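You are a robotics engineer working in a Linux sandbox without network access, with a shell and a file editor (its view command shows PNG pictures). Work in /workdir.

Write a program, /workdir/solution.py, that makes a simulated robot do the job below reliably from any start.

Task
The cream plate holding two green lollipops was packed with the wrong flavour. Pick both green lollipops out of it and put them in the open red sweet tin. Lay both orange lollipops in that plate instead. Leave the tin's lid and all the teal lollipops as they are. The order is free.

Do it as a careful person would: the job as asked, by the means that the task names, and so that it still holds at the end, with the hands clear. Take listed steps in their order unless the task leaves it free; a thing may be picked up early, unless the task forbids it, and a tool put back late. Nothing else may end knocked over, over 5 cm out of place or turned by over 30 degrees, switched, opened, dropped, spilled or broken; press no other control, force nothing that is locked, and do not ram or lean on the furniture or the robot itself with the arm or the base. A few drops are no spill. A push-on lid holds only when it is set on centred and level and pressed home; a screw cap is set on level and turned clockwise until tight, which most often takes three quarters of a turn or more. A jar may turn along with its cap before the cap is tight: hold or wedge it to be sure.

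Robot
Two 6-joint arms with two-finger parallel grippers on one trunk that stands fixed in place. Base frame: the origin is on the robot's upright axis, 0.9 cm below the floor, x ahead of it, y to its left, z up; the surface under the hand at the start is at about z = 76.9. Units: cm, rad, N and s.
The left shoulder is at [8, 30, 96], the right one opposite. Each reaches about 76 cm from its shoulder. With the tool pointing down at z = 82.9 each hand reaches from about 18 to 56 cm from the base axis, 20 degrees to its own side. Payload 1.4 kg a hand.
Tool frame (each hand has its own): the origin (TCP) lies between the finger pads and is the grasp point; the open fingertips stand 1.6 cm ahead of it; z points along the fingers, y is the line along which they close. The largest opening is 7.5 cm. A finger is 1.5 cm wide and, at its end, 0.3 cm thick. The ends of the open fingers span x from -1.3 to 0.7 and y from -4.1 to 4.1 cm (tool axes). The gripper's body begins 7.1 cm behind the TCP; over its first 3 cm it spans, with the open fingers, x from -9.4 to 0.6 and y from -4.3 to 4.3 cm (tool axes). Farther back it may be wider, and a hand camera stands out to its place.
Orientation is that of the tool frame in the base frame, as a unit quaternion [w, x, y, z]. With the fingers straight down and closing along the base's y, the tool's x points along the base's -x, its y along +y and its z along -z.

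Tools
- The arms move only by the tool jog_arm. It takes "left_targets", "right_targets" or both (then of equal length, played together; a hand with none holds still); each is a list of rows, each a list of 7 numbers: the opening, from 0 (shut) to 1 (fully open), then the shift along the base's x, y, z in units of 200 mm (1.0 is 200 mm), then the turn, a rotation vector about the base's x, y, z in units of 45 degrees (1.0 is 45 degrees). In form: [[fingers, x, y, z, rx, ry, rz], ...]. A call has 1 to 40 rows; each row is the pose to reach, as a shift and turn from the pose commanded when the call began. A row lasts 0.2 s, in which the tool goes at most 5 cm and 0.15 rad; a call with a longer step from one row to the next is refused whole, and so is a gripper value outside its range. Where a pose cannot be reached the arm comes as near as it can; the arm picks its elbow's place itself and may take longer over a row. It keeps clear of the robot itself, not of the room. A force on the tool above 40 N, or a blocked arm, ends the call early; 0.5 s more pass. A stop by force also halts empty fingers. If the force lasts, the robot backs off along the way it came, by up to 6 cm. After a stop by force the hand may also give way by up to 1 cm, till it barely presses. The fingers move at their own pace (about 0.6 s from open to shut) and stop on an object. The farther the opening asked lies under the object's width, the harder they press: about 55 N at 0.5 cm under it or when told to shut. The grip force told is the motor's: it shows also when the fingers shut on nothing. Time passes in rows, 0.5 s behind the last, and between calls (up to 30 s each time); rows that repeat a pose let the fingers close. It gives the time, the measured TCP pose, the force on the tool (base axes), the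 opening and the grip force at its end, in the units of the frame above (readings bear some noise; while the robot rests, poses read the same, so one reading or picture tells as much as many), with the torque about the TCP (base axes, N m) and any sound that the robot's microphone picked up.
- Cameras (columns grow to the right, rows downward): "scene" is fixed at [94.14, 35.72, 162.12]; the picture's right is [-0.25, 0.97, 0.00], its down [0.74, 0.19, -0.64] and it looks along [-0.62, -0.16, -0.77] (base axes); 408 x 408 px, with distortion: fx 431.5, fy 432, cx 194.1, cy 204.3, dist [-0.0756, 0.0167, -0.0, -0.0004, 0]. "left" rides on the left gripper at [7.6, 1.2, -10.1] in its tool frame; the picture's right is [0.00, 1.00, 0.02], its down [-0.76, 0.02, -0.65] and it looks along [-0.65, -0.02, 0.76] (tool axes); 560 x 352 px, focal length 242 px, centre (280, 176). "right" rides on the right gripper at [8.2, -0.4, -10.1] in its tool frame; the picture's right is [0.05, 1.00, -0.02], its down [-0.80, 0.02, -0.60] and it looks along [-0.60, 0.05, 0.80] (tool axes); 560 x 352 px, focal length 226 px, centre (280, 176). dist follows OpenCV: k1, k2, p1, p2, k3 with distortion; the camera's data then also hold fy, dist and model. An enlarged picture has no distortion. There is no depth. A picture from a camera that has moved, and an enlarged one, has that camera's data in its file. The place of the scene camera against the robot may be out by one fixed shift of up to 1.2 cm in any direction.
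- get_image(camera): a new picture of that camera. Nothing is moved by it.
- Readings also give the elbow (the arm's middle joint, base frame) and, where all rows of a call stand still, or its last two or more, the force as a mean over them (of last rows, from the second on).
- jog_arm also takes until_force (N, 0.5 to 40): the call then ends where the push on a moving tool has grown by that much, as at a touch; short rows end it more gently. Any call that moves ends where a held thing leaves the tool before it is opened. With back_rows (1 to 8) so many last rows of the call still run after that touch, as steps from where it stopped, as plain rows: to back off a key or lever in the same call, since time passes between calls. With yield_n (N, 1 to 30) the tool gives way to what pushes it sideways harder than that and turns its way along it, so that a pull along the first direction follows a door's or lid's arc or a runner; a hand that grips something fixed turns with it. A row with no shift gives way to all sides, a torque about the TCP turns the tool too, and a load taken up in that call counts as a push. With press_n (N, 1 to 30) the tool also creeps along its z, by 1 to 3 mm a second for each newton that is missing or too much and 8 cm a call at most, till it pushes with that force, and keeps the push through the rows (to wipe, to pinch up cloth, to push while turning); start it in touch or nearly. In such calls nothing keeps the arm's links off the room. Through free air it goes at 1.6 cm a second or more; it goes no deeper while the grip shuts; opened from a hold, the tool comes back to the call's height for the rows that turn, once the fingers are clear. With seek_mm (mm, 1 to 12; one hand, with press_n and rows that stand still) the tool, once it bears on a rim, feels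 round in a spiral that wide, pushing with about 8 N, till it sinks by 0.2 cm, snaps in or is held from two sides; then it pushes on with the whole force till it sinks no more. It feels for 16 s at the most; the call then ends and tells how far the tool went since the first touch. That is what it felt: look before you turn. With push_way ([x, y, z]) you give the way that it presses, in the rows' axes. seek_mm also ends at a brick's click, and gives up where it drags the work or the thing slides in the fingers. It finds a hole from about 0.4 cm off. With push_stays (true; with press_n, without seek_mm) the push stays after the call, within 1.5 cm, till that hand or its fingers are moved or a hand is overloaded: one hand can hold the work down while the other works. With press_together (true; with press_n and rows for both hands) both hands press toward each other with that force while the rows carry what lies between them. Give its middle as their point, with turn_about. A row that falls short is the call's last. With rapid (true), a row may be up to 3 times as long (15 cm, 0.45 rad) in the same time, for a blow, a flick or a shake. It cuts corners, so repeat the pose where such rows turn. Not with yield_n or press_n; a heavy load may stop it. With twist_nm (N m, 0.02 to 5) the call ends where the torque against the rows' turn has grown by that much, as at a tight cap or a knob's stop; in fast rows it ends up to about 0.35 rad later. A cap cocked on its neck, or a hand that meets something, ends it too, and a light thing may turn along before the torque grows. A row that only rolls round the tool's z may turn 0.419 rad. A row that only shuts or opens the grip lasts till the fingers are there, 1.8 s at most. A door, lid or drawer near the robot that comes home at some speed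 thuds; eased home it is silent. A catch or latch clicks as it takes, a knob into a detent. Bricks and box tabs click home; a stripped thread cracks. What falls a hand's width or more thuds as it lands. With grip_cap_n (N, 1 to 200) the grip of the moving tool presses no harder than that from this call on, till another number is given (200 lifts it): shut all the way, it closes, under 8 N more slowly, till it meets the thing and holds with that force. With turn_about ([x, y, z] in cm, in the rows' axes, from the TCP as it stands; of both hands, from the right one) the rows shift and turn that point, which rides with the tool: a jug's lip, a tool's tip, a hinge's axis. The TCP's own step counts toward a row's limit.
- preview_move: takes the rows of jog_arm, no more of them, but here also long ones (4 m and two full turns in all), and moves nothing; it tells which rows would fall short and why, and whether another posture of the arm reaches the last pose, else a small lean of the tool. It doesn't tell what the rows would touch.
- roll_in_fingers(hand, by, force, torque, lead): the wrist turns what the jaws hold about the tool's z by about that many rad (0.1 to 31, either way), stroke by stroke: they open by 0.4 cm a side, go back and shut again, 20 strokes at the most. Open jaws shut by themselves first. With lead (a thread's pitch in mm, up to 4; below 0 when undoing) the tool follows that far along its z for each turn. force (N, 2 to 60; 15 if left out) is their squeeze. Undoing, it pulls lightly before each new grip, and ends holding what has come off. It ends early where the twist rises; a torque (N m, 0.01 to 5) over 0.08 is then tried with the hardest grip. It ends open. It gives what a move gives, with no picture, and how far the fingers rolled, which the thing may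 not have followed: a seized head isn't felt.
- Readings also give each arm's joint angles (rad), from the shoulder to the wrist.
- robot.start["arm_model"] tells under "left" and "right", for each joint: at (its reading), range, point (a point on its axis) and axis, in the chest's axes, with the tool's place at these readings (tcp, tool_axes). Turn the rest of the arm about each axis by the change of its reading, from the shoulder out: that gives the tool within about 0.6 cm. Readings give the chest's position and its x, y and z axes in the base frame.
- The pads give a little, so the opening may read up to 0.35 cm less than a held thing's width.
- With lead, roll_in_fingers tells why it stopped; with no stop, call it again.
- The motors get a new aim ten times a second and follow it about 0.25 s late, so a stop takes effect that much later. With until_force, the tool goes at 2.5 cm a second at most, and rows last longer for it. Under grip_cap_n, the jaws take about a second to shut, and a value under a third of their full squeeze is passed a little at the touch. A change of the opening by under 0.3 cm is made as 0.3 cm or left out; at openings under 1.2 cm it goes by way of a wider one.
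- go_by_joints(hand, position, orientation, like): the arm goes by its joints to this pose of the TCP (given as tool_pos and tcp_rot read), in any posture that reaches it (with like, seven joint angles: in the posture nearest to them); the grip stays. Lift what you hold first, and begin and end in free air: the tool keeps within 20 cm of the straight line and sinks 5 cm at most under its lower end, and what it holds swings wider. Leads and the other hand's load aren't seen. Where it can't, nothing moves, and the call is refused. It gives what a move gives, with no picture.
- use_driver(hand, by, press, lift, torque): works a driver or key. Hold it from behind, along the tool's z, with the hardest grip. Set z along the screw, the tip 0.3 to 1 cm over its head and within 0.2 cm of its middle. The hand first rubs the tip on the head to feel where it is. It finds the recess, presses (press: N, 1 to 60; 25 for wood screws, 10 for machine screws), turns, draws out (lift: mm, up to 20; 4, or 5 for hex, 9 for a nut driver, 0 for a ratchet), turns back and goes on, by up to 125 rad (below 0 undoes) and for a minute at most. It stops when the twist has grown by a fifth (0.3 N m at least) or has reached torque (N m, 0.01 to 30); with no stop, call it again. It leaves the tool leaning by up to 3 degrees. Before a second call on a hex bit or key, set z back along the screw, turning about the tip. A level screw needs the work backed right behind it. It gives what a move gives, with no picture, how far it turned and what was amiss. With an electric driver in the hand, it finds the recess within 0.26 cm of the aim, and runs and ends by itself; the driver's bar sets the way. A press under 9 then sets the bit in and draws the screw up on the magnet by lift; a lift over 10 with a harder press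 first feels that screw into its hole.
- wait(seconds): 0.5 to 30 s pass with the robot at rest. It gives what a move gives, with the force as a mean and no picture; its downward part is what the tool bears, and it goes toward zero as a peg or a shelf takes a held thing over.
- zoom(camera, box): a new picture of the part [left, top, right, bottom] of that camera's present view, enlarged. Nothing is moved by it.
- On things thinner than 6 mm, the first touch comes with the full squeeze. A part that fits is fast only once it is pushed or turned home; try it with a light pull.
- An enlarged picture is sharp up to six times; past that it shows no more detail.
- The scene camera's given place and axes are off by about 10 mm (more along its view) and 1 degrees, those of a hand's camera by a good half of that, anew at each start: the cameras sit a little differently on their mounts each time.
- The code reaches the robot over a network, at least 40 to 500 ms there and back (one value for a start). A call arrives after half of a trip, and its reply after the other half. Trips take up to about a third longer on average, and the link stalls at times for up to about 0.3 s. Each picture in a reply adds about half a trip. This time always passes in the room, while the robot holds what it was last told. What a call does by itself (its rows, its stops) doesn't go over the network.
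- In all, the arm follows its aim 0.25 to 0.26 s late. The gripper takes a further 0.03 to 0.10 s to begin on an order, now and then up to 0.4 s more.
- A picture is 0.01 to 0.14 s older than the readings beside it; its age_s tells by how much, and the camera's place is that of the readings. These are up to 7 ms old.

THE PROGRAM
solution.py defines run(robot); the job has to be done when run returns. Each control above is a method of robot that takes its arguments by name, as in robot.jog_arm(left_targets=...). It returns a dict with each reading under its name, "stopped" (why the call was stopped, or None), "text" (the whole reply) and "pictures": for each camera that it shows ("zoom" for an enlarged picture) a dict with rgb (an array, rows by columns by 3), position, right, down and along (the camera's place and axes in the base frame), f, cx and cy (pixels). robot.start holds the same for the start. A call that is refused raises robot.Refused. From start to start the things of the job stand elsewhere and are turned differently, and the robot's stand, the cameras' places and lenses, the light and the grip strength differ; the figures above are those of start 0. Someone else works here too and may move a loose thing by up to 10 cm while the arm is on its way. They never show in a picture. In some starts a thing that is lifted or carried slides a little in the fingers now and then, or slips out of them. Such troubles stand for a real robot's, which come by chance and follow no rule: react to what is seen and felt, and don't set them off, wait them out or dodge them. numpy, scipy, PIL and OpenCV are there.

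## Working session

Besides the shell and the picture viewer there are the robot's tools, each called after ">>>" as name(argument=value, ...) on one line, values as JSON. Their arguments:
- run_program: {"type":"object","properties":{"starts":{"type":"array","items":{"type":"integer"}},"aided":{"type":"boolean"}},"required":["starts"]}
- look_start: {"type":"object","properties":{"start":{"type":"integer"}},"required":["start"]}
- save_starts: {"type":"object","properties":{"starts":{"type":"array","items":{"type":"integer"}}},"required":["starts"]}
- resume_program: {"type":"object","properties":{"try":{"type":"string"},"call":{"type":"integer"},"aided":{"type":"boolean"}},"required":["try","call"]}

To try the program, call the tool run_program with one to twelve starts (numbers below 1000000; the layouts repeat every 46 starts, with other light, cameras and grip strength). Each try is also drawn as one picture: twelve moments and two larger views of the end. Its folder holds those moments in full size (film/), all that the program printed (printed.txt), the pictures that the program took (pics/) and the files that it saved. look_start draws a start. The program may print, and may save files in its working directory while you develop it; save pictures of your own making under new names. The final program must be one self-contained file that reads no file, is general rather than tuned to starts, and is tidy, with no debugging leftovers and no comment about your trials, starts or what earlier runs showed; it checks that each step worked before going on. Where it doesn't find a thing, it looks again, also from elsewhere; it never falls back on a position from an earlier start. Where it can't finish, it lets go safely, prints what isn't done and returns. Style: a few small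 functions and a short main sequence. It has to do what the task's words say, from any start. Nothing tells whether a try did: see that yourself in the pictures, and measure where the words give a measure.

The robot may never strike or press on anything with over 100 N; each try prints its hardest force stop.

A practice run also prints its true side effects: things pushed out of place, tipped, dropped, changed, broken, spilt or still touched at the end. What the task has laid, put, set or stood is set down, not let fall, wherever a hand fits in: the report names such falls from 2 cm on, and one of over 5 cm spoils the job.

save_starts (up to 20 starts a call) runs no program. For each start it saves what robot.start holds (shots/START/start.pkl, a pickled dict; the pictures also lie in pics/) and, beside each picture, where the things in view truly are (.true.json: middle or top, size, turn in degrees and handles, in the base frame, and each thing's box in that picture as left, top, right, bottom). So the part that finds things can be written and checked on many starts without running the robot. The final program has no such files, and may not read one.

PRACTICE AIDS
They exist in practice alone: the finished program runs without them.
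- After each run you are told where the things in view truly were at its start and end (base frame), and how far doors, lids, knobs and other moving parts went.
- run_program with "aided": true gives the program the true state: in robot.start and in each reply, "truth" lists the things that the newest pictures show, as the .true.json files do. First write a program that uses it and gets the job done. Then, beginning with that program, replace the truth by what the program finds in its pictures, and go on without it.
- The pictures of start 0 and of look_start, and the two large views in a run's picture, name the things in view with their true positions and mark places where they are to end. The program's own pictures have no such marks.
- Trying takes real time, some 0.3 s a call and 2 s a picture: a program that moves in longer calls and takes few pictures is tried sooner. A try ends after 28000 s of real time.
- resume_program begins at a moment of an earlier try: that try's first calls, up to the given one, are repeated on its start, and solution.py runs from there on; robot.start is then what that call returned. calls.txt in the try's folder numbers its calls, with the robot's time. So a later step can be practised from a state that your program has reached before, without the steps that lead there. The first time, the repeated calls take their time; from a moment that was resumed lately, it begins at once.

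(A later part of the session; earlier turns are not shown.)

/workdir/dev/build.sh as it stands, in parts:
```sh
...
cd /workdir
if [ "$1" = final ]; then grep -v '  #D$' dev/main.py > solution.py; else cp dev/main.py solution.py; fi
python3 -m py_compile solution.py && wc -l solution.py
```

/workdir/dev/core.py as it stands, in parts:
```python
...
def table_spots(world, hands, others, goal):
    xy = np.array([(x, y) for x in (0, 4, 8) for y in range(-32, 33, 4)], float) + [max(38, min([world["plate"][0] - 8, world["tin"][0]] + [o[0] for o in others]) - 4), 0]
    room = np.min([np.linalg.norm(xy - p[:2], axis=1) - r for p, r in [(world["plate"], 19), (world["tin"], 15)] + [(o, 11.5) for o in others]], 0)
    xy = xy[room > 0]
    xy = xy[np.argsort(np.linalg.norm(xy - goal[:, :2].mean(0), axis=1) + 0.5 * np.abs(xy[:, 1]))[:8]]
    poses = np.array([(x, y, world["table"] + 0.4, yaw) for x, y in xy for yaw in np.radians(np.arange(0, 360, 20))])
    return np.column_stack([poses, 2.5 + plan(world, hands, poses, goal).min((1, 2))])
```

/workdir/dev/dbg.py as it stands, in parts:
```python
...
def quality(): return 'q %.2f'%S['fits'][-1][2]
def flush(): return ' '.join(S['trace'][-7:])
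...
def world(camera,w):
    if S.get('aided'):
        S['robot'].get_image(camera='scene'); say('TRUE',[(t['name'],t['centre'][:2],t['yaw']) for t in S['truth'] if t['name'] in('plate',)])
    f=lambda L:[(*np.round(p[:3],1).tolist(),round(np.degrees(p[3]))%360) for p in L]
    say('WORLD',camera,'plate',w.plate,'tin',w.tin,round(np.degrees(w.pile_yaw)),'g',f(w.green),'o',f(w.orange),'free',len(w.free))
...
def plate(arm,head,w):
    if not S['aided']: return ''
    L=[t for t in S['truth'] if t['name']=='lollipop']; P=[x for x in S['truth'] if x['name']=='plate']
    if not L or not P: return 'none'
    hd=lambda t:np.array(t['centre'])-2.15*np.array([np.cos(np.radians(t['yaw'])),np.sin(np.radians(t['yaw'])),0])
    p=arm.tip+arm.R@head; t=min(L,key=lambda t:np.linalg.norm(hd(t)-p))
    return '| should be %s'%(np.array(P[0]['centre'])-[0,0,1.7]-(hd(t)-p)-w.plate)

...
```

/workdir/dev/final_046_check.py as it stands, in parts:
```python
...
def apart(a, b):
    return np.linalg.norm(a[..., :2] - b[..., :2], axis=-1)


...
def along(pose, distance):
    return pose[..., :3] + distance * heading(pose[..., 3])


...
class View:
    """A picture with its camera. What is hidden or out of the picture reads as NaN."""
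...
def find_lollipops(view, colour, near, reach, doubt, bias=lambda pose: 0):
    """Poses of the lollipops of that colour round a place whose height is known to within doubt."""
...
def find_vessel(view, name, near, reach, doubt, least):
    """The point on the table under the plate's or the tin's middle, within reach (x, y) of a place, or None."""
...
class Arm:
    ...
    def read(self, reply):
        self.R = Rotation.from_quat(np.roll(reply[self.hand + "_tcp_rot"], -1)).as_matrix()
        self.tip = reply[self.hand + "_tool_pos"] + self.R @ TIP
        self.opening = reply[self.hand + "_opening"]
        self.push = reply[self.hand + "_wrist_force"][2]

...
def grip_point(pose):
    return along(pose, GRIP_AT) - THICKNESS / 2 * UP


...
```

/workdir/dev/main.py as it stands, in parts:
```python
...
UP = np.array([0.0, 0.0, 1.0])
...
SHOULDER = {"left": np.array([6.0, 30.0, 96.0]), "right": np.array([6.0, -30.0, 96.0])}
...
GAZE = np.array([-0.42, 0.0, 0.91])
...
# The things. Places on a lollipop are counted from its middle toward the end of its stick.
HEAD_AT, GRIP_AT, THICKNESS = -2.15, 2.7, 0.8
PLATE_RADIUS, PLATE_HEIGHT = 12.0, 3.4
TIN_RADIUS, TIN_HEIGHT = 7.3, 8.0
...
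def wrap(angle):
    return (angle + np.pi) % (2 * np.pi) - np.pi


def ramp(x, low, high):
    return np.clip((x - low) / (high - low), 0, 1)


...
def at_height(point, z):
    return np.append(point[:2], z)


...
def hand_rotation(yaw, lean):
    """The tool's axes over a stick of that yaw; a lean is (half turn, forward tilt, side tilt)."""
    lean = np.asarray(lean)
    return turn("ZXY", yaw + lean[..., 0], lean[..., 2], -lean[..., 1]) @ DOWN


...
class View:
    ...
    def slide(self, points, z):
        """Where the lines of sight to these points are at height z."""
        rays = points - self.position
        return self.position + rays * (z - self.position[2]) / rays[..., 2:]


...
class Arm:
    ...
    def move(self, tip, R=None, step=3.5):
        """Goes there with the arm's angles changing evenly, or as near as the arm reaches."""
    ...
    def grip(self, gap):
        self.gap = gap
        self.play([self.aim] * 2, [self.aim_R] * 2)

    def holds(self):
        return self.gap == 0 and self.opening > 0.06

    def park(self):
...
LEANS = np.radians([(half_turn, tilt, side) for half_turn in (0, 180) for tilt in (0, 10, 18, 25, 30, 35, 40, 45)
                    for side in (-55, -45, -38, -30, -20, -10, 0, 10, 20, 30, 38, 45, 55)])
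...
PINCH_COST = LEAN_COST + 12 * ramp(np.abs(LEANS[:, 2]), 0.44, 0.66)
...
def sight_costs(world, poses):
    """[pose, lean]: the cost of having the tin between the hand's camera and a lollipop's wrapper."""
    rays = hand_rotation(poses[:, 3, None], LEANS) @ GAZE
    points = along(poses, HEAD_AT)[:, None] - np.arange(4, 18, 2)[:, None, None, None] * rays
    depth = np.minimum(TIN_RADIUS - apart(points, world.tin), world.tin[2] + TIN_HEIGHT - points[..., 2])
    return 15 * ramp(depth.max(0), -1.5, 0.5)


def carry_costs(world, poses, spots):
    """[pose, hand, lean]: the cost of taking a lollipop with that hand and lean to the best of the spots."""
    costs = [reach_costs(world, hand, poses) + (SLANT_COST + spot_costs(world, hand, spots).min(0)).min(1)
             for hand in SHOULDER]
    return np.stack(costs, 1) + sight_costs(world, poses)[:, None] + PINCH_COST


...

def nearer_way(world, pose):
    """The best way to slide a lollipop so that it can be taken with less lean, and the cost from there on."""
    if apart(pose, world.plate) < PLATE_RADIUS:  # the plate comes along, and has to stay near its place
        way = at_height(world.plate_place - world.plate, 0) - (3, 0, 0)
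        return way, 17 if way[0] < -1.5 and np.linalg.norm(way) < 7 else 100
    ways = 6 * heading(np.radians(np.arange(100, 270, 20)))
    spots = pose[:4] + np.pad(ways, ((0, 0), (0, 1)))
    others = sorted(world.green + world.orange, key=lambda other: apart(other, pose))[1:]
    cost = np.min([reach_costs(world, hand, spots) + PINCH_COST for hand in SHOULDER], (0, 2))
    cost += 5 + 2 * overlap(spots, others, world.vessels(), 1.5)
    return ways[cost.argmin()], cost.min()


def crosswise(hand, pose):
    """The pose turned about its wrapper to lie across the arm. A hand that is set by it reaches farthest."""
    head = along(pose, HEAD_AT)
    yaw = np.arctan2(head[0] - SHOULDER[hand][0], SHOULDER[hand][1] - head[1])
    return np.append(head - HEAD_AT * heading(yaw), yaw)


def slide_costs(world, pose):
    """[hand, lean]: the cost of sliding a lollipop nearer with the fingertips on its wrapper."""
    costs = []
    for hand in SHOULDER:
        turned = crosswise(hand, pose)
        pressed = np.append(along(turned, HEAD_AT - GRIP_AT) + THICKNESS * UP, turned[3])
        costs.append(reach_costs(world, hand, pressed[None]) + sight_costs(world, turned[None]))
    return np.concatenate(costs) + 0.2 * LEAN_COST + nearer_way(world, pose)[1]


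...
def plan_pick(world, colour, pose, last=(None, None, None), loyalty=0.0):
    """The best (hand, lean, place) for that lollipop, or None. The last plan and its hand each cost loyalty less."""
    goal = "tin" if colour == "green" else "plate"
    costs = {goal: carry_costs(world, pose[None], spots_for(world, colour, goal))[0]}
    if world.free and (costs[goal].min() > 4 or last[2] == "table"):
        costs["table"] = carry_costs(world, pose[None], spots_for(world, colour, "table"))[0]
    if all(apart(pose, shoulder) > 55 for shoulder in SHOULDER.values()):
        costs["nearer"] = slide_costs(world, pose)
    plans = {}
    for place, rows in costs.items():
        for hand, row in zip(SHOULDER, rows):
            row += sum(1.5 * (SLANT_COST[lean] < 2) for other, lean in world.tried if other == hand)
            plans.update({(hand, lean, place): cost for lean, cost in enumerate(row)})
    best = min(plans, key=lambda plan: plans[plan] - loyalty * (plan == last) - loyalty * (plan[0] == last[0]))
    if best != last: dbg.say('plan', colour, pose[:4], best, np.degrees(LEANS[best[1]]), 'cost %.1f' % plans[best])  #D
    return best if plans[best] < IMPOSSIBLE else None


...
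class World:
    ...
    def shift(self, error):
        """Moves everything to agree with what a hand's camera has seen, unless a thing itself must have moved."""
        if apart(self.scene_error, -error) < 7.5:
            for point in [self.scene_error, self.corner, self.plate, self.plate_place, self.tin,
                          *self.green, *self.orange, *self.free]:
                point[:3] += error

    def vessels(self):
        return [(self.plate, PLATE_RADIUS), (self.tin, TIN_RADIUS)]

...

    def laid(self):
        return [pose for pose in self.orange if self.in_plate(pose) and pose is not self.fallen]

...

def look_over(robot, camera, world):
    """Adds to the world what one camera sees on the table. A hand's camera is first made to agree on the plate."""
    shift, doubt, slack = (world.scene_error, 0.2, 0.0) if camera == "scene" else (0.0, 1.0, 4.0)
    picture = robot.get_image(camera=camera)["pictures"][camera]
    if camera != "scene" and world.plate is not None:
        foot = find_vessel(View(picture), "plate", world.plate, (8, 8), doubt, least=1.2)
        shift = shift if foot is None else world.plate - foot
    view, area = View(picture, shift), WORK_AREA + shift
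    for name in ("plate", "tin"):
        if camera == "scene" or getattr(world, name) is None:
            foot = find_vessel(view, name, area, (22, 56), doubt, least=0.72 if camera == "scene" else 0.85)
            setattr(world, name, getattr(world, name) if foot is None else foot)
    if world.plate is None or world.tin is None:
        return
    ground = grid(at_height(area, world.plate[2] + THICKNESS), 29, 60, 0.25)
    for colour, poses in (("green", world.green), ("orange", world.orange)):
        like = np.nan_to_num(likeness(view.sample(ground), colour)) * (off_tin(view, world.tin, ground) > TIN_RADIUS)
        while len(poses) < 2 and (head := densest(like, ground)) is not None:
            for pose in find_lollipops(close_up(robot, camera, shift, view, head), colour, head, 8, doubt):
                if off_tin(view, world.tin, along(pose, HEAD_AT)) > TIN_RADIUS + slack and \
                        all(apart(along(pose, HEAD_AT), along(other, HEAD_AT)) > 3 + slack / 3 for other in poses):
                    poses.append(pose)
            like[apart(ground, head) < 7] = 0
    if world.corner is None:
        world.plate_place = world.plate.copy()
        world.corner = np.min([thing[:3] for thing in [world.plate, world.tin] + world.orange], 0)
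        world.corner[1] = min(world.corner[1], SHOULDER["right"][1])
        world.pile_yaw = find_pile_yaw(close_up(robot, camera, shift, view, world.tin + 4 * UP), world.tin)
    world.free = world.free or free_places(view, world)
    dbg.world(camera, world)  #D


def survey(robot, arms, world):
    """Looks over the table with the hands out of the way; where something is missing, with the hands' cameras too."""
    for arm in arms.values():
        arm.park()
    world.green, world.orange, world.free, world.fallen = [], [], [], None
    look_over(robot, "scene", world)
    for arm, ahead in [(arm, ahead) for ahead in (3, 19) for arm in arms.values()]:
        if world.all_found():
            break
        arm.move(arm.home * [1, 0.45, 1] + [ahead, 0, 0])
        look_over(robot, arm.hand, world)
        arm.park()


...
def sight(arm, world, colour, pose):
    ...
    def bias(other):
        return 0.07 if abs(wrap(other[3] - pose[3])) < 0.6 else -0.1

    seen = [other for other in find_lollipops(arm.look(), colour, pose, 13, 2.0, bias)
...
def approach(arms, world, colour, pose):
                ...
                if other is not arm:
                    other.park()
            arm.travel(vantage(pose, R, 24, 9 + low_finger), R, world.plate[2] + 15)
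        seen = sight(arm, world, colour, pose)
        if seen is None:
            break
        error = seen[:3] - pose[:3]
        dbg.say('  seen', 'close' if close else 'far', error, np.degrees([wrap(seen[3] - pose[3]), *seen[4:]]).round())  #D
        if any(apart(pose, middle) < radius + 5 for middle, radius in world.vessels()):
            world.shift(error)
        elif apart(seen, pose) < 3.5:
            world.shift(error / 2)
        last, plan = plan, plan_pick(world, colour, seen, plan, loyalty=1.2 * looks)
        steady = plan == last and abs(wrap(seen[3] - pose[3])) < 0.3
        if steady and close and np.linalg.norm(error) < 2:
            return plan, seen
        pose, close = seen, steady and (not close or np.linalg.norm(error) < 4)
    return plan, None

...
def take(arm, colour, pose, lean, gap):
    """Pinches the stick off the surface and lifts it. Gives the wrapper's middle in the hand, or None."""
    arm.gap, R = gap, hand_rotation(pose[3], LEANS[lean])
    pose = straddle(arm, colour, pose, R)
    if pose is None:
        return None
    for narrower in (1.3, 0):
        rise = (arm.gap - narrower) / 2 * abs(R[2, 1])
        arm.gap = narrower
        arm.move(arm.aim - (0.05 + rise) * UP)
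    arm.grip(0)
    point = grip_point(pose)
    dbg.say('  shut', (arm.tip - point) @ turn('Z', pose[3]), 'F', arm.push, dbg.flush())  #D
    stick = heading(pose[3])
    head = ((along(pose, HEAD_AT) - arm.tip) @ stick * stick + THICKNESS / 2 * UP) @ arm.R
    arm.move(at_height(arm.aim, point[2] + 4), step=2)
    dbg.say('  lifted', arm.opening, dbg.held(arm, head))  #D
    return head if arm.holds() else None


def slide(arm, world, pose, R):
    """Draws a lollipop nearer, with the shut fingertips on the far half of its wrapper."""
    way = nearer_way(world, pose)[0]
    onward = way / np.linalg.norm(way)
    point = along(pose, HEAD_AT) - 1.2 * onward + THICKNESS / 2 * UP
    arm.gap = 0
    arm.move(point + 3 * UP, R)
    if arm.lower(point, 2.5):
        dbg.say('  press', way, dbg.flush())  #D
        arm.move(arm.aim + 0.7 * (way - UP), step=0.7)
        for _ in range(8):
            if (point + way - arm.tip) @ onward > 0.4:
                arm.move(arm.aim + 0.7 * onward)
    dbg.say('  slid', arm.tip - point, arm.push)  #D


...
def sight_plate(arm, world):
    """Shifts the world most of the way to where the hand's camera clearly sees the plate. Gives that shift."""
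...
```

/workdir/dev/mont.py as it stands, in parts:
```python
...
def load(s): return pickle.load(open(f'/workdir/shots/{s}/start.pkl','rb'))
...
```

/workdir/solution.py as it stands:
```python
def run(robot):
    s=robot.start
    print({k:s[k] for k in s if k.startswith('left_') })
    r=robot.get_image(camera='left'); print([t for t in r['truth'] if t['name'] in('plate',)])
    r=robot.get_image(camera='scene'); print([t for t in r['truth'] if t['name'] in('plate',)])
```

```bash
cd /workdir && cp dev/final_046.py solution.py && rm dev/final_046_check.py && grep -h " lifted" runs/0[34]*_start*/log.txt | awk '{print $3}' | sort -n | uniq -c | awk '{printf "%s:%s ", $2,$1}'; echo; python3 - <<'E'
import glob,re,numpy as np
rows=[]
for f in sorted(glob.glob('runs/0[34]*_start*/log.txt')):
    L=open(f).read().split('\n'); cur=[]
    for l in L:
        m=re.match(r'\s*(\d+)\s+touch q (\S+) \[(.*?)\] (.*)',l)
        if m: cur.append((float(m[2]),np.array(m[3].split(),float),float(m[4].split()[-1].split('/')[0]) if m[4].split() else np.nan,m[1]))
        m=re.match(r'\s*(\d+)\s+lifted (\S+)',l)
        if m and cur: rows.append((f[5:-8],cur,float(m[2]))); cur=[]
print(len(rows))
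h=np.array([r[1][0][2] for r in rows]); ok=np.array([r[2]>0.06 for r in rows])
print('first touch height pct',np.nanpercentile(h,[0,1,5,50,95,99,100]))
for r in rows:
    q,e,z,t=r[1][-1]
    if q<0.5 or (np.abs(e[:2])>(0.8,0.6)).any() or r[1][0][2]>1.4: print(r[0],t,'n',len(r[1]),'q',q,e,'z',[c[2] for c in r[1]],'open',r[2])
E
```

```text
0.0:21 0.13:1 0.14:3 0.15:43 0.16:71 0.17:57 0.18:30 0.19:17 0.2:10 
253
first touch height pct [-0.7   -0.4   -0.2    0.3    0.9    1.148  1.7  ]
030_start11 73 n 1 q 0.47 [ 0.4  -0.8  -0.11] z [-0.4] open 0.15
030_start11 147 n 1 q 0.43 [-0.2  -0.18 -0.28] z [-0.1] open 0.15
030_start164 111 n 1 q 0.48 [ 0.   -0.08 -0.39] z [0.3] open 0.18
030_start168 79 n 3 q 1.05 [ 0.52  0.84 -0.16] z [0.4, 0.2, 0.0] open 0.16
031_start16 211 n 1 q 0.18 [ 0.79 -0.91 -0.16] z [0.2] open 0.0
031_start168 80 n 3 q 1.04 [ 0.46  0.92 -0.2 ] z [0.4, 0.2, 0.1] open 0.14
031_start18 282 n 1 q 0.4 [ 0.11 -0.25 -0.15] z [0.1] open 0.16
035_start45 84 n 3 q 0.73 [-0.29  0.22 -0.16] z [1.6, 0.4, -0.1] open 0.15
039_start37 131 n 3 q 0.51 [ 0.1   0.64 -0.38] z [0.1, 0.3, 0.2] open 0.17
039_start83 565 n 1 q 0.2 [ 0.01 -0.4  -0.32] z [0.9] open 0.0
040_start45 75 n 2 q 0.65 [-0.7  -0.08 -0.14] z [1.7, -0.1] open 0.15
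040_start45 258 n 1 q 0.23 [ 0.39  0.4  -0.02] z [0.0] open 0.18
044_start225 141 n 1 q 0.31 [ 0.09  0.04 -0.19] z [0.4] open 0.15
044_start226 233 n 1 q 0.32 [ 0.57  0.11 -0.34] z [0.5] open 0.17
044_start227 61 n 1 q 0.41 [-1.5   0.38 -0.55] z [-0.3] open 0.16
044_start227 109 n 1 q 0.39 [-0.51  0.1  -0.64] z [0.2] open 0.0
044_start227 140 n 1 q 0.35 [-0.25 -0.1  -0.36] z [0.2] open 0.16
044_start228 341 n 1 q 0.46 [ 1.46  0.12 -0.42] z [1.0] open 0.17
044_start229 109 n 3 q 0.84 [-1.11 -0.78 -0.03] z [0.7, 0.2, 0.5] open 0.16
045_start223 139 n 1 q 0.28 [-2.31  1.18 -0.07] z [0.4] open 0.0
045_start238 102 n 1 q 0.45 [-0.64 -0.1  -0.63] z [0.4] open 0.17
045_start241 125 n 1 q 0.41 [ 0.86 -0.48 -0.14] z [0.3] open 0.16
```

```bash
cd /workdir && cat dev/t18.py; cat > dev/t20.py <<'E'
import sys,glob,json,cv2,numpy as np
sys.path.insert(0,'/workdir/dev'); import main as M, dbg
d='runs/046_start306'
calls=[l.split() for l in open(d+'/calls.txt')]; calls=[c for c in calls if c[3] in('get_image','zoom')]
pics=sorted(glob.glob(d+'/pics/*.png'),key=lambda p:int(p.split('/')[-1].split('_')[0]))[3:]; L=[]
for c,p in zip(calls,pics):
    if not 312<float(c[1])<890 or 'scene' in p: continue
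    j=json.load(open(p[:-3]+'json')); v=M.View(dict(j,rgb=cv2.imread(p)[...,::-1]))
    dbg.S['fits']=[]; dbg.S['t']=float(c[0])
    got=[]
    old=dbg.fit
    def f(view,name,q,pose): got.append((q,pose)); old(view,name,q,pose)
    dbg.fit=f
    M.find_lollipops(v,'green',np.array([50,-3,76.4]),9,0.2 if 'zoom' in p and j['position'][2]>140 else 2.0)
    dbg.fit=old
    if got:
        fo=M.find_vessel(v,'plate',np.array([60.7,-0.4,75.8]),(7,7),1.2,0) if 'zoom' not in p else None
        q,pose=got[0]
        print(c[0],p[-9:],'q %.2f'%q,M.along(pose,M.HEAD_AT),round(np.degrees(pose[3]))%360, '' if fo is None else ('plate',fo,dbg.quality(),'r head %.1f grip %.1f z %.1f'%(M.apart(M.along(pose,M.HEAD_AT),fo),M.apart(M.grip_point(pose),fo),pose[2]-fo[2])))
        L.append(dbg.S['fits'][0][3])
L=L[:36]
while len(L)%6: L.append(0*L[0])
cv2.imwrite('/workdir/dev/m.png',np.vstack([np.hstack(L[i:i+6]) for i in range(0,len(L),6)]))
E
python3 dev/t20.py
```

```text
import sys,json,glob,cv2,numpy as np
sys.path.insert(0,'/workdir/dev'); import main as M, dbg
d='runs/043_start223'
calls=[l.split() for l in open(d+'/calls.txt')]; calls=[c for c in calls if c[3] in('get_image','zoom')]
pics=sorted(glob.glob(d+'/pics/*.png'))[3:]; by={int(c[0]):p for c,p in zip(calls,pics)}
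def V(n):
    p=by[n]; pic=json.load(open(p[:-3]+'json')); pic['rgb']=cv2.imread(p)[...,::-1]; return M.View(pic)
print([(n,p[-12:]) for n,p in by.items() if 294<n<312])
for n,zs in ((295,(296,297)),(299,(300,)),(304,(305,)),(310,(310,)),(350,(351,352)),(355,(355,)),(364,(364,))):
    v=V(n); doubt=0.2 if 'scene' in by[n] else 1.0
    pl=M.find_vessel(v,'plate',np.array([50,23,76.]),(10,10),doubt); print(n,by[n][-9:],'plate',pl,dbg.quality())
    for z in zs:
        dbg.S['fits']=[]
        print('    ',[p[:4] for p in M.find_lollipops(V(z),'orange',np.array([49,20,77.]),10,doubt)],[round(float(f[2]),2) for f in dbg.S['fits']])
220 _left.png q 1.28 [50.6  -4.44 76.75] 84 ('plate', array([63.28, -6.76, 76.71]), 'q 0.97', 'r head 12.9 grip 14.1 z 0.0')
224 _left.png q 0.78 [49.88 -5.37 75.18] 80 ('plate', array([62.34,  0.03, 76.54]), 'q 1.13', 'r head 13.6 grip 11.6 z -1.4')
226 _left.png q 0.75 [50.26 -4.81 76.33] 82 ('plate', array([62.41, -3.69, 75.57]), 'q 0.90', 'r head 12.2 grip 12.0 z 0.8')
233 _left.png q 0.62 [50.34 -5.09 76.03] 76 ('plate', array([61.21, -0.03, 76.52]), 'q 0.78', 'r head 12.0 grip 9.7 z -0.5')
245 _left.png q 1.11 [47.62 -5.   76.74] 83 ('plate', array([59.64, -2.58, 75.9 ]), 'q 0.86', 'r head 12.3 grip 11.6 z 0.8')
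246 _zoom.png q 1.21 [47.47 -4.83 77.01] 84 
285 _left.png q 1.09 [47.98 -5.28 76.28] 82 ('plate', array([59.63, -2.59, 75.88]), 'q 0.86', 'r head 11.9 grip 11.2 z 0.4')
286 _zoom.png q 1.20 [47.41 -4.8  77.03] 84 
342 _left.png q 1.00 [48.21 -5.53 75.88] 82 ('plate', array([59.09, -2.52, 76.2 ]), 'q 0.86', 'r head 11.3 grip 10.4 z -0.3')
343 _zoom.png q 1.12 [47.4  -4.8  77.15] 83 
349 _left.png q 0.73 [50.38 -4.88 76.04] 83 ('plate', array([59.93, -5.12, 76.28]), 'q 1.21', 'r head 9.6 grip 10.3 z -0.2')
357 _left.png q 1.04 [47.68 -5.02 76.79] 83 ('plate', array([59.26, -2.65, 76.09]), 'q 0.87', 'r head 11.8 grip 11.2 z 0.7')
358 _zoom.png q 1.13 [47.35 -4.76 77.2 ] 83 
364 right.png q 0.58 [51.78 -2.   74.49] 274 ('plate', array([62.79,  0.52, 75.96]), 'q 1.49', 'r head 11.3 grip 12.9 z -1.5')
375 right.png q 0.51 [49.92 -2.97 76.31] 84 ('plate', array([ 66.88, -10.05,  76.7 ]), 'q 0.81', 'r head 18.4 grip 20.3 z -0.4')
410 _left.png q 1.10 [47.57 -4.97 76.94] 83 ('plate', array([59.64, -2.69, 75.97]), 'q 0.85', 'r head 12.3 grip 11.8 z 1.0')
411 _zoom.png q 1.19 [47.48 -4.89 77.  ] 84 
418 _left.png q 0.81 [50.36 -4.5  76.68] 80 ('plate', array([61.68, -2.68, 76.49]), 'q 1.17', 'r head 11.5 grip 10.9 z 0.2')
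420 _left.png q 0.70 [50.33 -4.55 76.4 ] 86 ('plate', array([62.03, -2.83, 75.92]), 'q 1.05', 'r head 11.8 grip 11.8 z 0.5')
427 _left.png q 1.07 [48.14 -5.37 76.19] 83 ('plate', array([59.67, -2.68, 75.93]), 'q 0.86', 'r head 11.8 grip 11.2 z 0.3')
428 _zoom.png q 1.17 [47.28 -4.67 77.31] 85 
435 _left.png q 0.71 [50.29 -5.29 75.77] 84 ('plate', array([62.1 , -1.63, 76.58]), 'q 1.19', 'r head 12.4 grip 11.4 z -0.8')
442 _left.png q 1.10 [47.87 -5.22 76.47] 83 ('plate', array([59.57, -2.79, 76.01]), 'q 0.87', 'r head 12.0 grip 11.3 z 0.5')
443 _zoom.png q 1.21 [47.76 -5.12 76.62] 83 
450 _left.png q 0.92 [50.43 -4.34 76.55] 83 ('plate', array([60.2 , -4.72, 76.53]), 'q 1.18', 'r head 9.8 grip 10.6 z 0.0')
452 _left.png q 0.74 [50.4  -4.33 76.67] 85 ('plate', array([62.14, -1.73, 76.62]), 'q 1.04', 'r head 12.0 grip 11.5 z 0.0')
475 _left.png q 0.96 [47.68 -5.01 76.83] 84 ('plate', array([58.91, -1.43, 76.03]), 'q 0.93', 'r head 11.8 grip 10.8 z 0.8')
476 _zoom.png q 1.09 [47.46 -4.83 77.12] 84 
483 _left.png q 0.43 [49.64 -5.65 75.27] 275 ('plate', array([60.13, -1.59, 77.05]), 'q 1.12', 'r head 11.2 grip 13.5 z -1.8')
490 _left.png q 0.99 [48.1  -5.43 76.06] 82 ('plate', array([58.92, -1.45, 75.99]), 'q 0.92', 'r head 11.5 grip 10.2 z 0.1')
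491 _zoom.png q 1.11 [47.56 -4.9  76.95] 84 
497 _left.png q 0.78 [50.25 -4.34 76.88] 82 ('plate', array([61.4 , -1.41, 75.77]), 'q 1.20', 'r head 11.5 grip 10.6 z 1.1')
501 _left.png q 0.32 [50.41 -4.03 76.59] 84 ('plate', array([60.31, -1.78, 76.56]), 'q 1.16', 'r head 10.1 grip 9.8 z 0.0')
508 _left.png q 0.97 [47.7  -4.98 76.8 ] 84 ('plate', array([58.98, -1.45, 75.97]), 'q 0.92', 'r head 11.8 grip 10.9 z 0.8')
509 _zoom.png q 1.09 [47.28 -4.66 77.31] 84 
516 _left.png q 0.61 [50.6  -6.08 75.41] 78 ('plate', array([61.47, -0.82, 76.66]), 'q 1.24', 'r head 12.1 grip 9.9 z -1.3')
523 _left.png q 0.93 [48.   -5.3  76.37] 82 ('plate', array([59.06, -1.47, 75.89]), 'q 0.92', 'r head 11.7 grip 10.4 z 0.5')
524 _zoom.png q 1.08 [47.35 -4.74 77.27] 84 
531 _left.png q 0.66 [50.33 -6.25 74.65] 83 ('plate', array([61.4 , -1.38, 75.98]), 'q 1.17', 'r head 12.1 grip 10.5 z -1.3')
538 _left.png q 0.94 [47.86 -5.1  76.65] 83 ('plate', array([59.14, -1.5 , 75.87]), 'q 0.92', 'r head 11.8 grip 10.8 z 0.8')
539 _zoom.png q 1.08 [47.29 -4.66 77.36] 84 
546 _left.png q 0.90 [50.21 -4.22 77.17] 81 ('plate', array([61.56, -1.39, 75.95]), 'q 1.29', 'r head 11.7 grip 10.8 z 1.2')
548 _left.png q 0.86 [50.47 -4.19 76.81] 84 ('plate', array([61.76, -1.51, 75.62]), 'q 1.16', 'r head 11.6 grip 11.0 z 1.2')
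556 _left.png q 0.45 [50.99 -7.41 74.4 ] 272 ('plate', array([65.57, -5.24, 77.77]), 'q 0.73', 'r head 14.7 grip 16.1 z -3.4')
565 _zoom.png q 0.90 [49.16 -7.45 76.42] 81 
566 _zoom.png q 0.60 [49.15 -7.47 76.45] 80 
569 right.png q 1.05 [50.66 -3.69 77.27] 76 ('plate', array([63.46,  0.32, 77.48]), 'q 1.36', 'r head 13.4 grip 11.7 z -0.2')
576 _left.png q 1.60 [49.32 -5.01 77.02] 78 ('plate', array([62.75, -0.95, 76.24]), 'q 1.69', 'r head 14.0 grip 12.4 z 0.8')
578 _left.png q 1.68 [49.36 -4.87 76.89] 78 ('plate', array([62.75, -0.83, 76.16]), 'q 1.58', 'r head 14.0 grip 12.4 z 0.7')
```

View /workdir/dev/m.png

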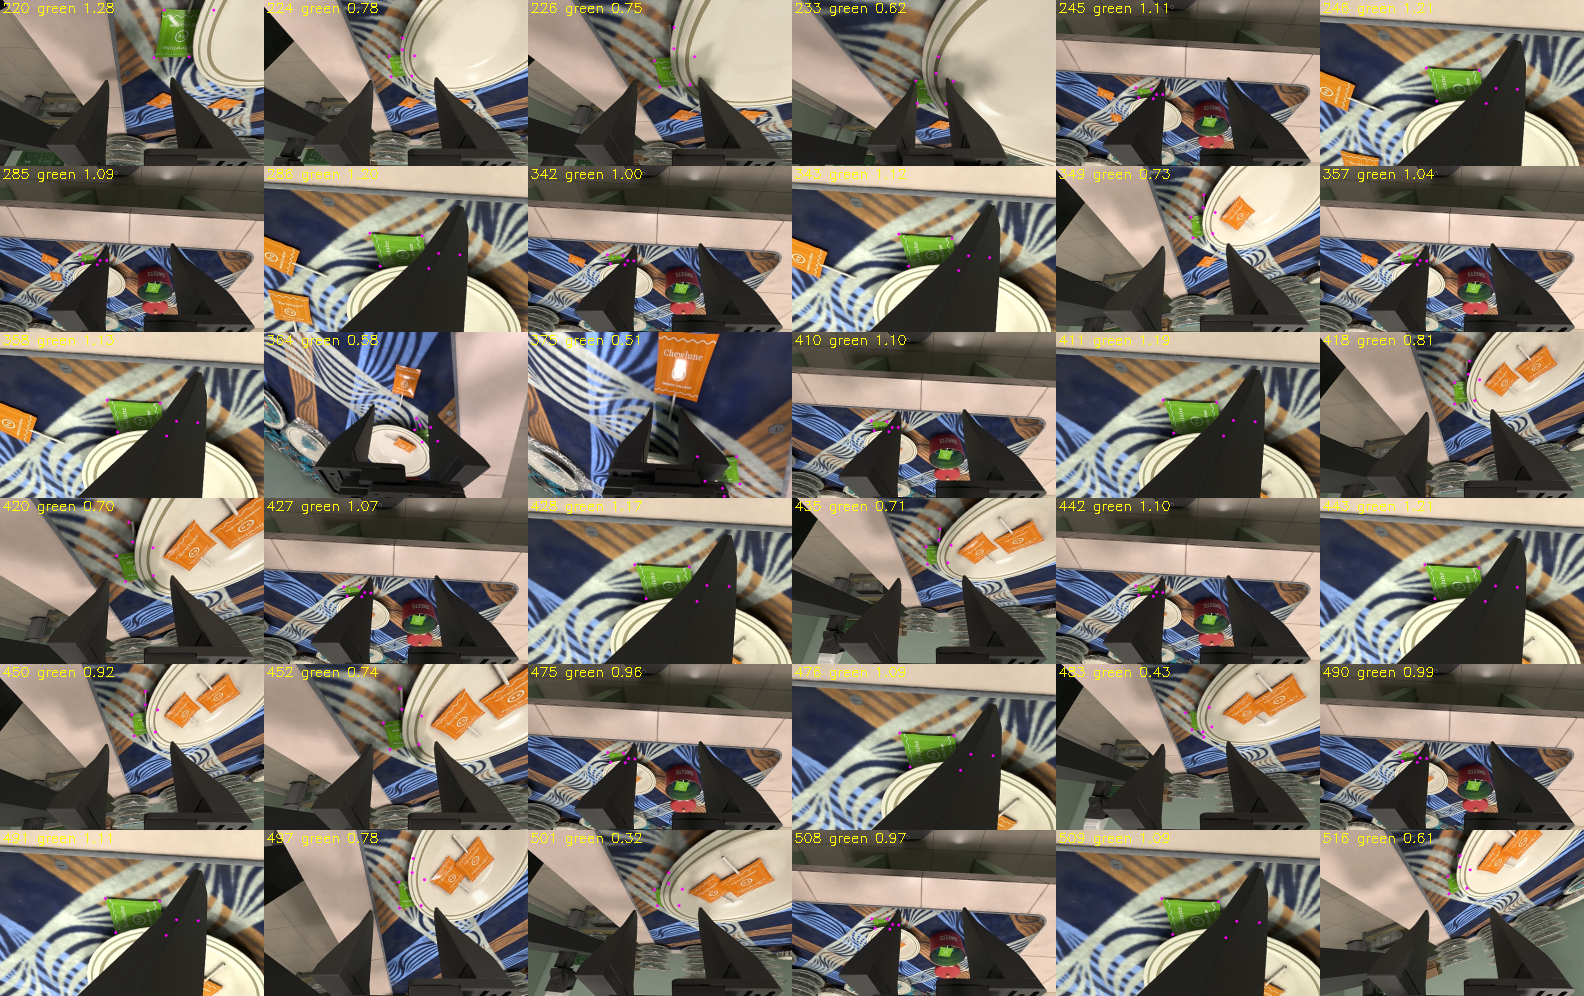

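```bash
cd /workdir && cat dev/t12.py; cat > dev/t21.py <<'E'
import sys,glob,json,cv2,numpy as np
sys.path.insert(0,'/workdir/dev'); import main as M, dbg
d='runs/046_start306'
calls=[l.split() for l in open(d+'/calls.txt')]; calls=[c for c in calls if c[3] in('get_image','zoom')]
pics=sorted(glob.glob(d+'/pics/*.png'),key=lambda p:int(p.split('/')[-1].split('_')[0]))[3:]; L=[]
for c,p in zip(calls,pics):
    if float(c[1])<800 or 'scene' not in p: continue
    j=json.load(open(p[:-3]+'json')); v=M.View(dict(j,rgb=cv2.imread(p)[...,::-1]))
    print(c[1],M.find_vessel(v,'plate',M.WORK_AREA,(22,56),0.2,0),dbg.quality())
R=[]
for f in glob.glob('shots/*/pics/*scene.true.json'):
    T=json.load(open(f)); T=T if isinstance(T,list) else T.get('things',T)
    P=np.array([t for t in T if t['name']=='plate'][0]['centre'])
    for t in T:
        if t['name']=='lollipop':
            p=np.r_[t['centre'],np.radians(t['yaw'])]
            if M.apart(p,P)>8 and p[2]<P[2]: R.append((round(float(min(M.apart(M.along(p,a),P) for a in (M.HEAD_AT,M.GRIP_AT))),1),f.split('/')[1]))
print(len(R),sorted(R)[:12])
E
python3 dev/t21.py
```

```text
import sys,numpy as np,time
sys.path.insert(0,'/workdir/dev'); import truth, main as M, dbg
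dbg.say=lambda *a:None
for s in range(46):
    S=truth.sort(truth.things(s)); st=truth.load(s); w=M.World()
    P=lambda t:np.array([*t['centre'],np.radians(t['yaw']),0,0])
    w.plate=M.at_height(np.array(S['plate']['centre']),S['table']); w.tin=M.at_height(np.array(S['tin']['centre']),S['table']); w.pile_yaw=np.pi; w.plate_place=w.plate.copy()
    w.green=[P(t) for t in S['green']]; w.orange=[P(t) for t in S['orange']]
    w.corner=np.minimum(np.min([t[:2] for t in [w.plate,w.tin]+w.orange],0),(99,-30))
    w.free=M.free_places(M.View(st['pictures']['scene']),w); line=f'{s:2d} free {len(w.free):2d}'
    for c,L in (('green',w.green),('orange',w.orange)):
        for p in L:
            pl=M.plan_pick(w,c,p)
            if pl is None: line+=' | NONE'; continue
            if pl[2]=='nearer': line+=' | SLIDE %s %s'%(pl[0][0],np.degrees(M.LEANS[pl[1]]).round()); continue
            sp=M.spots_for(w,c,pl[2]); cost=M.carry_costs(w,p[None],sp)[0][['left','right'].index(pl[0]),pl[1]]; put=M.plan_put(w,pl[0],pl[1],sp)
            line+=' | %s %s %s %.1f'%(pl[0][0],'/'.join('%d'%round(x) for x in np.degrees(M.LEANS[pl[1]])),pl[2] if pl[2]!='table' else 'T(%d,%d)'%tuple(put[0][:2]),cost)
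    print(line)
810.2 [59.98 -2.91 76.14] q 1.76
853.5 [62.63 -2.75 76.16] q 1.71
956.9 [ 68.59 -11.64  76.07] q 0.85
1029.7 [ 70.35 -13.28  75.99] q 0.87
1067.3 [ 68.61 -11.65  76.08] q 0.86
1088.2 [ 70.3  -13.26  75.9 ] q 0.87
1138.2 [ 64.87 -26.78  76.02] q 0.81
1167.9 [ 65.21 -18.84  75.95] q 0.82
1210.3 [ 65.18 -18.86  75.93] q 0.85
1260.1 [ 65.26 -18.95  75.99] q 0.84
1265.1 [ 65.21 -18.94  75.95] q 0.85
1310.7 [ 65.21 -18.9   75.98] q 0.84
1382.1 [ 65.25 -18.95  76.05] q 0.95
1414.0 [ 65.21 -18.86  75.95] q 0.85
1467.1 [ 65.21 -18.95  76.  ] q 0.86
1528.7 [ 65.21 -18.87  75.96] q 0.86
1561.9 [ 65.24 -18.84  75.98] q 0.84
1591.2 [ 65.23 -18.85  75.98] q 0.86
147 [(16.7, '7'), (16.8, '14'), (17.1, '23'), (17.2, '21'), (17.2, '41'), (17.5, '20'), (17.5, '8'), (17.6, '17'), (18.0, '37'), (18.1, '2'), (18.5, '45'), (18.6, '30')]
```

```bash
cd /workdir && python3 - <<'E'
s=open('dev/main.py').read()
def rep(a,b,n=1):
    global s
    assert s.count(a)==n,(a,s.count(a))
    s=s.replace(a,b)
rep('''        return self.gap == 0 and self.opening > 0.06
''','''        return self.gap == 0 and self.opening > 0.06
''')
# sight costs
rep('''    """[pose, lean]: the cost of having the tin between the hand's camera and a lollipop's wrapper."""
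    rays = hand_rotation(poses[:, 3, None], LEANS) @ GAZE
    points = along(poses, HEAD_AT)[:, None] - np.arange(4, 18, 2)[:, None, None, None] * rays
    depth = np.minimum(TIN_RADIUS - apart(points, world.tin), world.tin[2] + TIN_HEIGHT - points[..., 2])
    return 15 * ramp(depth.max(0), -1.5, 0.5)
''','''    """[pose, lean]: the cost of having the tin or the plate's rim between the hand's camera and a wrapper."""
    rays = hand_rotation(poses[:, 3, None], LEANS) @ GAZE
    points = along(poses, HEAD_AT)[:, None] - np.arange(4, 18, 2)[:, None, None, None] * rays
    depth = np.minimum(TIN_RADIUS - apart(points, world.tin), world.tin[2] + TIN_HEIGHT - points[..., 2])
    covered = world.under_rim(poses)[:, None] * ramp(PLATE_RADIUS - apart(points[0], world.plate), -2, 2)
    return 15 * (ramp(depth.max(0), -1.5, 0.5) + covered)
''')
rep('''    return np.stack(costs, 1) + sight_costs(world, poses)[:, None] + PINCH_COST
''','''    return np.stack(costs, 1) + (sight_costs(world, poses) + 30 * world.under_rim(poses)[:, None])[:, None] + PINCH_COST
''')
rep('''def nearer_way(world, pose):
    """The best way to slide a lollipop so that it can be taken with less lean, and the cost from there on."""
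    if apart(pose, world.plate) < PLATE_RADIUS:  # the plate comes along, and has to stay near its place
''','''def slide_way(world, pose):
    """The best way to slide a lollipop so that it can be taken more easily, and the cost from there on."""
    if apart(pose, world.plate) < PLATE_RADIUS and not world.under_rim(pose):
        # the plate comes along, and has to stay near its place
''')
rep("np.arange(100, 270, 20)","np.arange(0, 360, 20)")
rep('''def slide_costs(world, pose):
    """[hand, lean]: the cost of sliding a lollipop nearer with the fingertips on its wrapper."""
    costs = []
    for hand in SHOULDER:
        turned = crosswise(hand, pose)
        pressed = np.append(along(turned, HEAD_AT - GRIP_AT) + THICKNESS * UP, turned[3])
''','''def press_point(world, pose):
    """The top of the wrapper, at its middle or where it stands out from under the plate's rim."""
    head = along(pose, HEAD_AT) + THICKNESS / 2 * UP
    radius = apart(head, world.plate)
    return head + world.under_rim(pose) * at_height(head - world.plate, 0) * 2.1 * ramp(-radius, -14.5, -12) / radius


def slide_costs(world, pose):
    """[hand, lean]: the cost of sliding a lollipop with the fingertips on its wrapper."""
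    costs = []
    for hand in SHOULDER:
        turned = crosswise(hand, pose)
        pressed = turned + np.append(press_point(world, pose) - grip_point(turned), 0)
''')
rep('''    return head + world.under_rim(pose) * at_height(head - world.plate, 0) * 2.1 * ramp(-radius, -14.5, -12) / radius
''','''    if world.under_rim(pose):
        head += np.clip(PLATE_RADIUS + 2.5 - radius, 0, 2.1) * at_height(head - world.plate, 0) / radius
    return head
''')
rep("nearer_way(","slide_way(",2)
rep('''    if all(apart(pose, shoulder) > 55 for shoulder in SHOULDER.values()):
        costs["nearer"]''','''    if world.under_rim(pose) or all(apart(pose, shoulder) > 55 for shoulder in SHOULDER.values()):
        costs["nearer"]''')
s=s.replace('"nearer"','"slide"')
rep('''    def laid(self):''','''    def under_rim(self, poses):
        """Whether a lollipop lies on the table with its wrapper or its stick at the plate's overhanging rim."""
        nearest = np.minimum(apart(along(poses, HEAD_AT), self.plate), apart(along(poses, GRIP_AT), self.plate))
        return (nearest < PLATE_RADIUS + 2.5) & (apart(poses, self.plate) > 8.5) & (poses[..., 2] < self.plate[2] + 2)

    def laid(self):''')
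rep('''            foot = find_vessel(view, name, area, (22, 56), doubt, least=0.72 if camera == "scene" else 0.85)
''','''            foot = find_vessel(view, name, area, (22, 56), doubt, least)
''')
rep('''    for name in ("plate", "tin"):
''','''    for name, least in (("plate", 1.05), ("tin", 0.72 if camera == "scene" else 0.85)):
''')
rep('''                    poses.append(pose)
            like[apart(ground, head) < 7] = 0
''','''                    poses.append(settled(view, world, pose))
            like[apart(ground, head) < 7] = 0
''')
rep('''def look_over(robot, camera, world):''','''def settled(view, world, pose):
    """The pose raised onto the plate's rim if it is seen against the plate, where the rim would else hide it."""
    seen_at = view.slide(along(pose, HEAD_AT), world.plate[2] + PLATE_HEIGHT)
    if world.under_rim(pose) and apart(seen_at, world.plate) < PLATE_RADIUS - 1:
        return np.append(view.slide(pose[:3], world.plate[2] + 2.8), pose[3:])
    return pose


def look_over(robot, camera, world):''')
rep('''    world.green, world.orange, world.free, world.fallen = [], [], [], None
''','''    world.green, world.orange, world.free, world.plate, world.fallen = [], [], [], None, None
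''')
rep('''for ahead in (3, 19) for arm''','''for ahead in (10, 24) for arm''')
rep('''        arm.move(arm.home * [1, 0.45, 1] + [ahead, 0, 0])
''','''        arm.move(arm.home * [1, 0.45, 1] + [ahead, 0, 0], hand_rotation(0, (0, 0.4, 0)))
''')
rep('''        return 0.07 if abs(wrap(other[3] - pose[3])) < 0.6 else -0.1
''','''        return 0.07 + 0.2 * world.under_rim(pose) if abs(wrap(other[3] - pose[3])) < 0.6 else -0.1
''')
rep('''        if any(apart(pose, middle) < radius + 5 for middle, radius in world.vessels()):
            world.shift(error)
''','''        if apart(seen, pose) > 3.5 and world.under_rim(seen) and apart(pose, world.plate) > PLATE_RADIUS:
            sight_plate(arm, world)  # someone may have pushed it there
        elif any(apart(pose, middle) < radius + 5 for middle, radius in world.vessels()):
            world.shift(error)
''')
rep('''    arm.grip(0)
    point = grip_point(pose)
''','''    arm.grip(0)
    if arm.opening > THICKEST_STICK:
        dbg.say('  NO STICK', arm.opening)  #D
        arm.grip(gap)
        return None
    point = grip_point(pose)
''')
rep("HEAD_AT, GRIP_AT, THICKNESS = -2.15, 2.7, 0.8","HEAD_AT, GRIP_AT, THICKNESS, THICKEST_STICK = -2.15, 2.7, 0.8, 0.33")
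rep('''    """Draws a lollipop nearer, with the shut fingertips on the far half of its wrapper."""''','''    """Draws a lollipop nearer or out from the plate's rim, with the shut fingertips on its wrapper."""''')
rep('''    point = along(pose, HEAD_AT) - 1.2 * onward + THICKNESS / 2 * UP
''','''    point = press_point(world, pose) - (0 if world.under_rim(pose) else 1.2) * onward
''')
rep("""'F', arm.push, dbg.flush())  #D""","""'F', arm.push, 'opening', arm.opening, dbg.flush())  #D""")
open('dev/main.py','w').write(s)
E
cat dev/build.sh; python3 dev/t12.py > /tmp/new6.txt; diff /tmp/new5.txt /tmp/new6.txt && echo same; dev/build.sh debug; sed -i 's/^    try:$/    world.tinned = 1\n    try:/' solution.py; grep -n "tinned = 1" solution.py
```

```text
#!/bin/bash
# build.sh debug|final
cd /workdir
if [ "$1" = final ]; then grep -v '  #D$' dev/main.py > solution.py; else cp dev/main.py solution.py; fi
python3 -m py_compile solution.py && wc -l solution.py
27c27
< 26 free 41 | l 180/0/-20 tin 1.6 | l 180/10/-10 tin 0.8 | r 0/0/0 plate 0.1 | SLIDE r [  0.   0. -38.]
---
> 26 free 41 | l 180/0/-20 tin 1.6 | l 180/10/-10 tin 0.8 | r 0/0/0 plate 0.1 | r 0/0/-38 slide 116.8
38,39c38,39
< 37 free 25 | l 0/30/-30 T(51,38) 17.4 | SLIDE r [  0.   0. -30.] | r 0/18/10 plate 1.4 | r 180/25/-10 plate 1.5
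< 38 free 31 | l 0/18/-10 T(46,-7) 4.3 | l 0/18/-10 T(46,-7) 4.4 | r 0/18/-10 plate 1.3 | SLIDE r [  0.   0. -30.]
---
> 37 free 25 | l 0/30/-30 T(51,38) 17.4 | r 0/0/-30 slide 206.8 | r 0/18/10 plate 1.4 | r 180/25/-10 plate 1.5
> 38 free 31 | l 0/18/-10 T(46,-7) 4.3 | l 0/18/-10 T(46,-7) 4.4 | r 0/18/-10 plate 1.3 | r 0/0/-30 slide 6.9
1033 solution.py
1021:    world.tinned = 1
```

>>> resume_program(try="046_start306", call=220, aided=true)

```text
start 306: the program ran to its end; ended at 808 s after 346 calls; force stops 0; side effects: none; picture: runs/048_start306/film.png
truly, at the start (base frame, cm): lollipop middle [63.1, 1.4, 76.9], turned -27.0 degrees; lollipop middle [61.1, -3.4, 76.9], turned -22.0 degrees; lollipop middle [51.9, -19.8, 76.2], turned 59.0 degrees; plate middle [60.7, -0.4, 77.5], turned -112.0 degrees; lollipop middle [69.1, -23.6, 76.2], turned -16.0 degrees; sweet tin middle [60.3, 23.9, 79.8], turned -93.0 degrees
truly, at the end (base frame, cm): lollipop middle [60.2, 24.0, 81.4], turned -177.0 degrees; lollipop middle [59.8, 24.0, 80.6], turned 173.0 degrees; lollipop middle [64.1, 2.9, 76.9], turned 135.0 degrees; plate middle [61.9, 0.9, 77.5], turned -111.0 degrees; lollipop middle [60.7, -2.3, 76.9], turned -26.0 degrees; lollipop gift pack middle [36.4, -69.4, 89.8], turned -50.0 degrees; lollipop gift pack middle [37.1, -69.2, 85.8], turned 135.0 degrees; lollipop gift pack middle [37.6, -68.9, 81.8], turned -55.0 degrees; lollipop gift pack middle [37.8, -68.9, 77.8], turned 135.0 degrees; sweet tin middle [60.3, 23.9, 79.8], turned -93.0 degrees; lollipop middle [60.5, 25.2, 79.8], turned 137.0 degrees
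Done.
t 804.4
```

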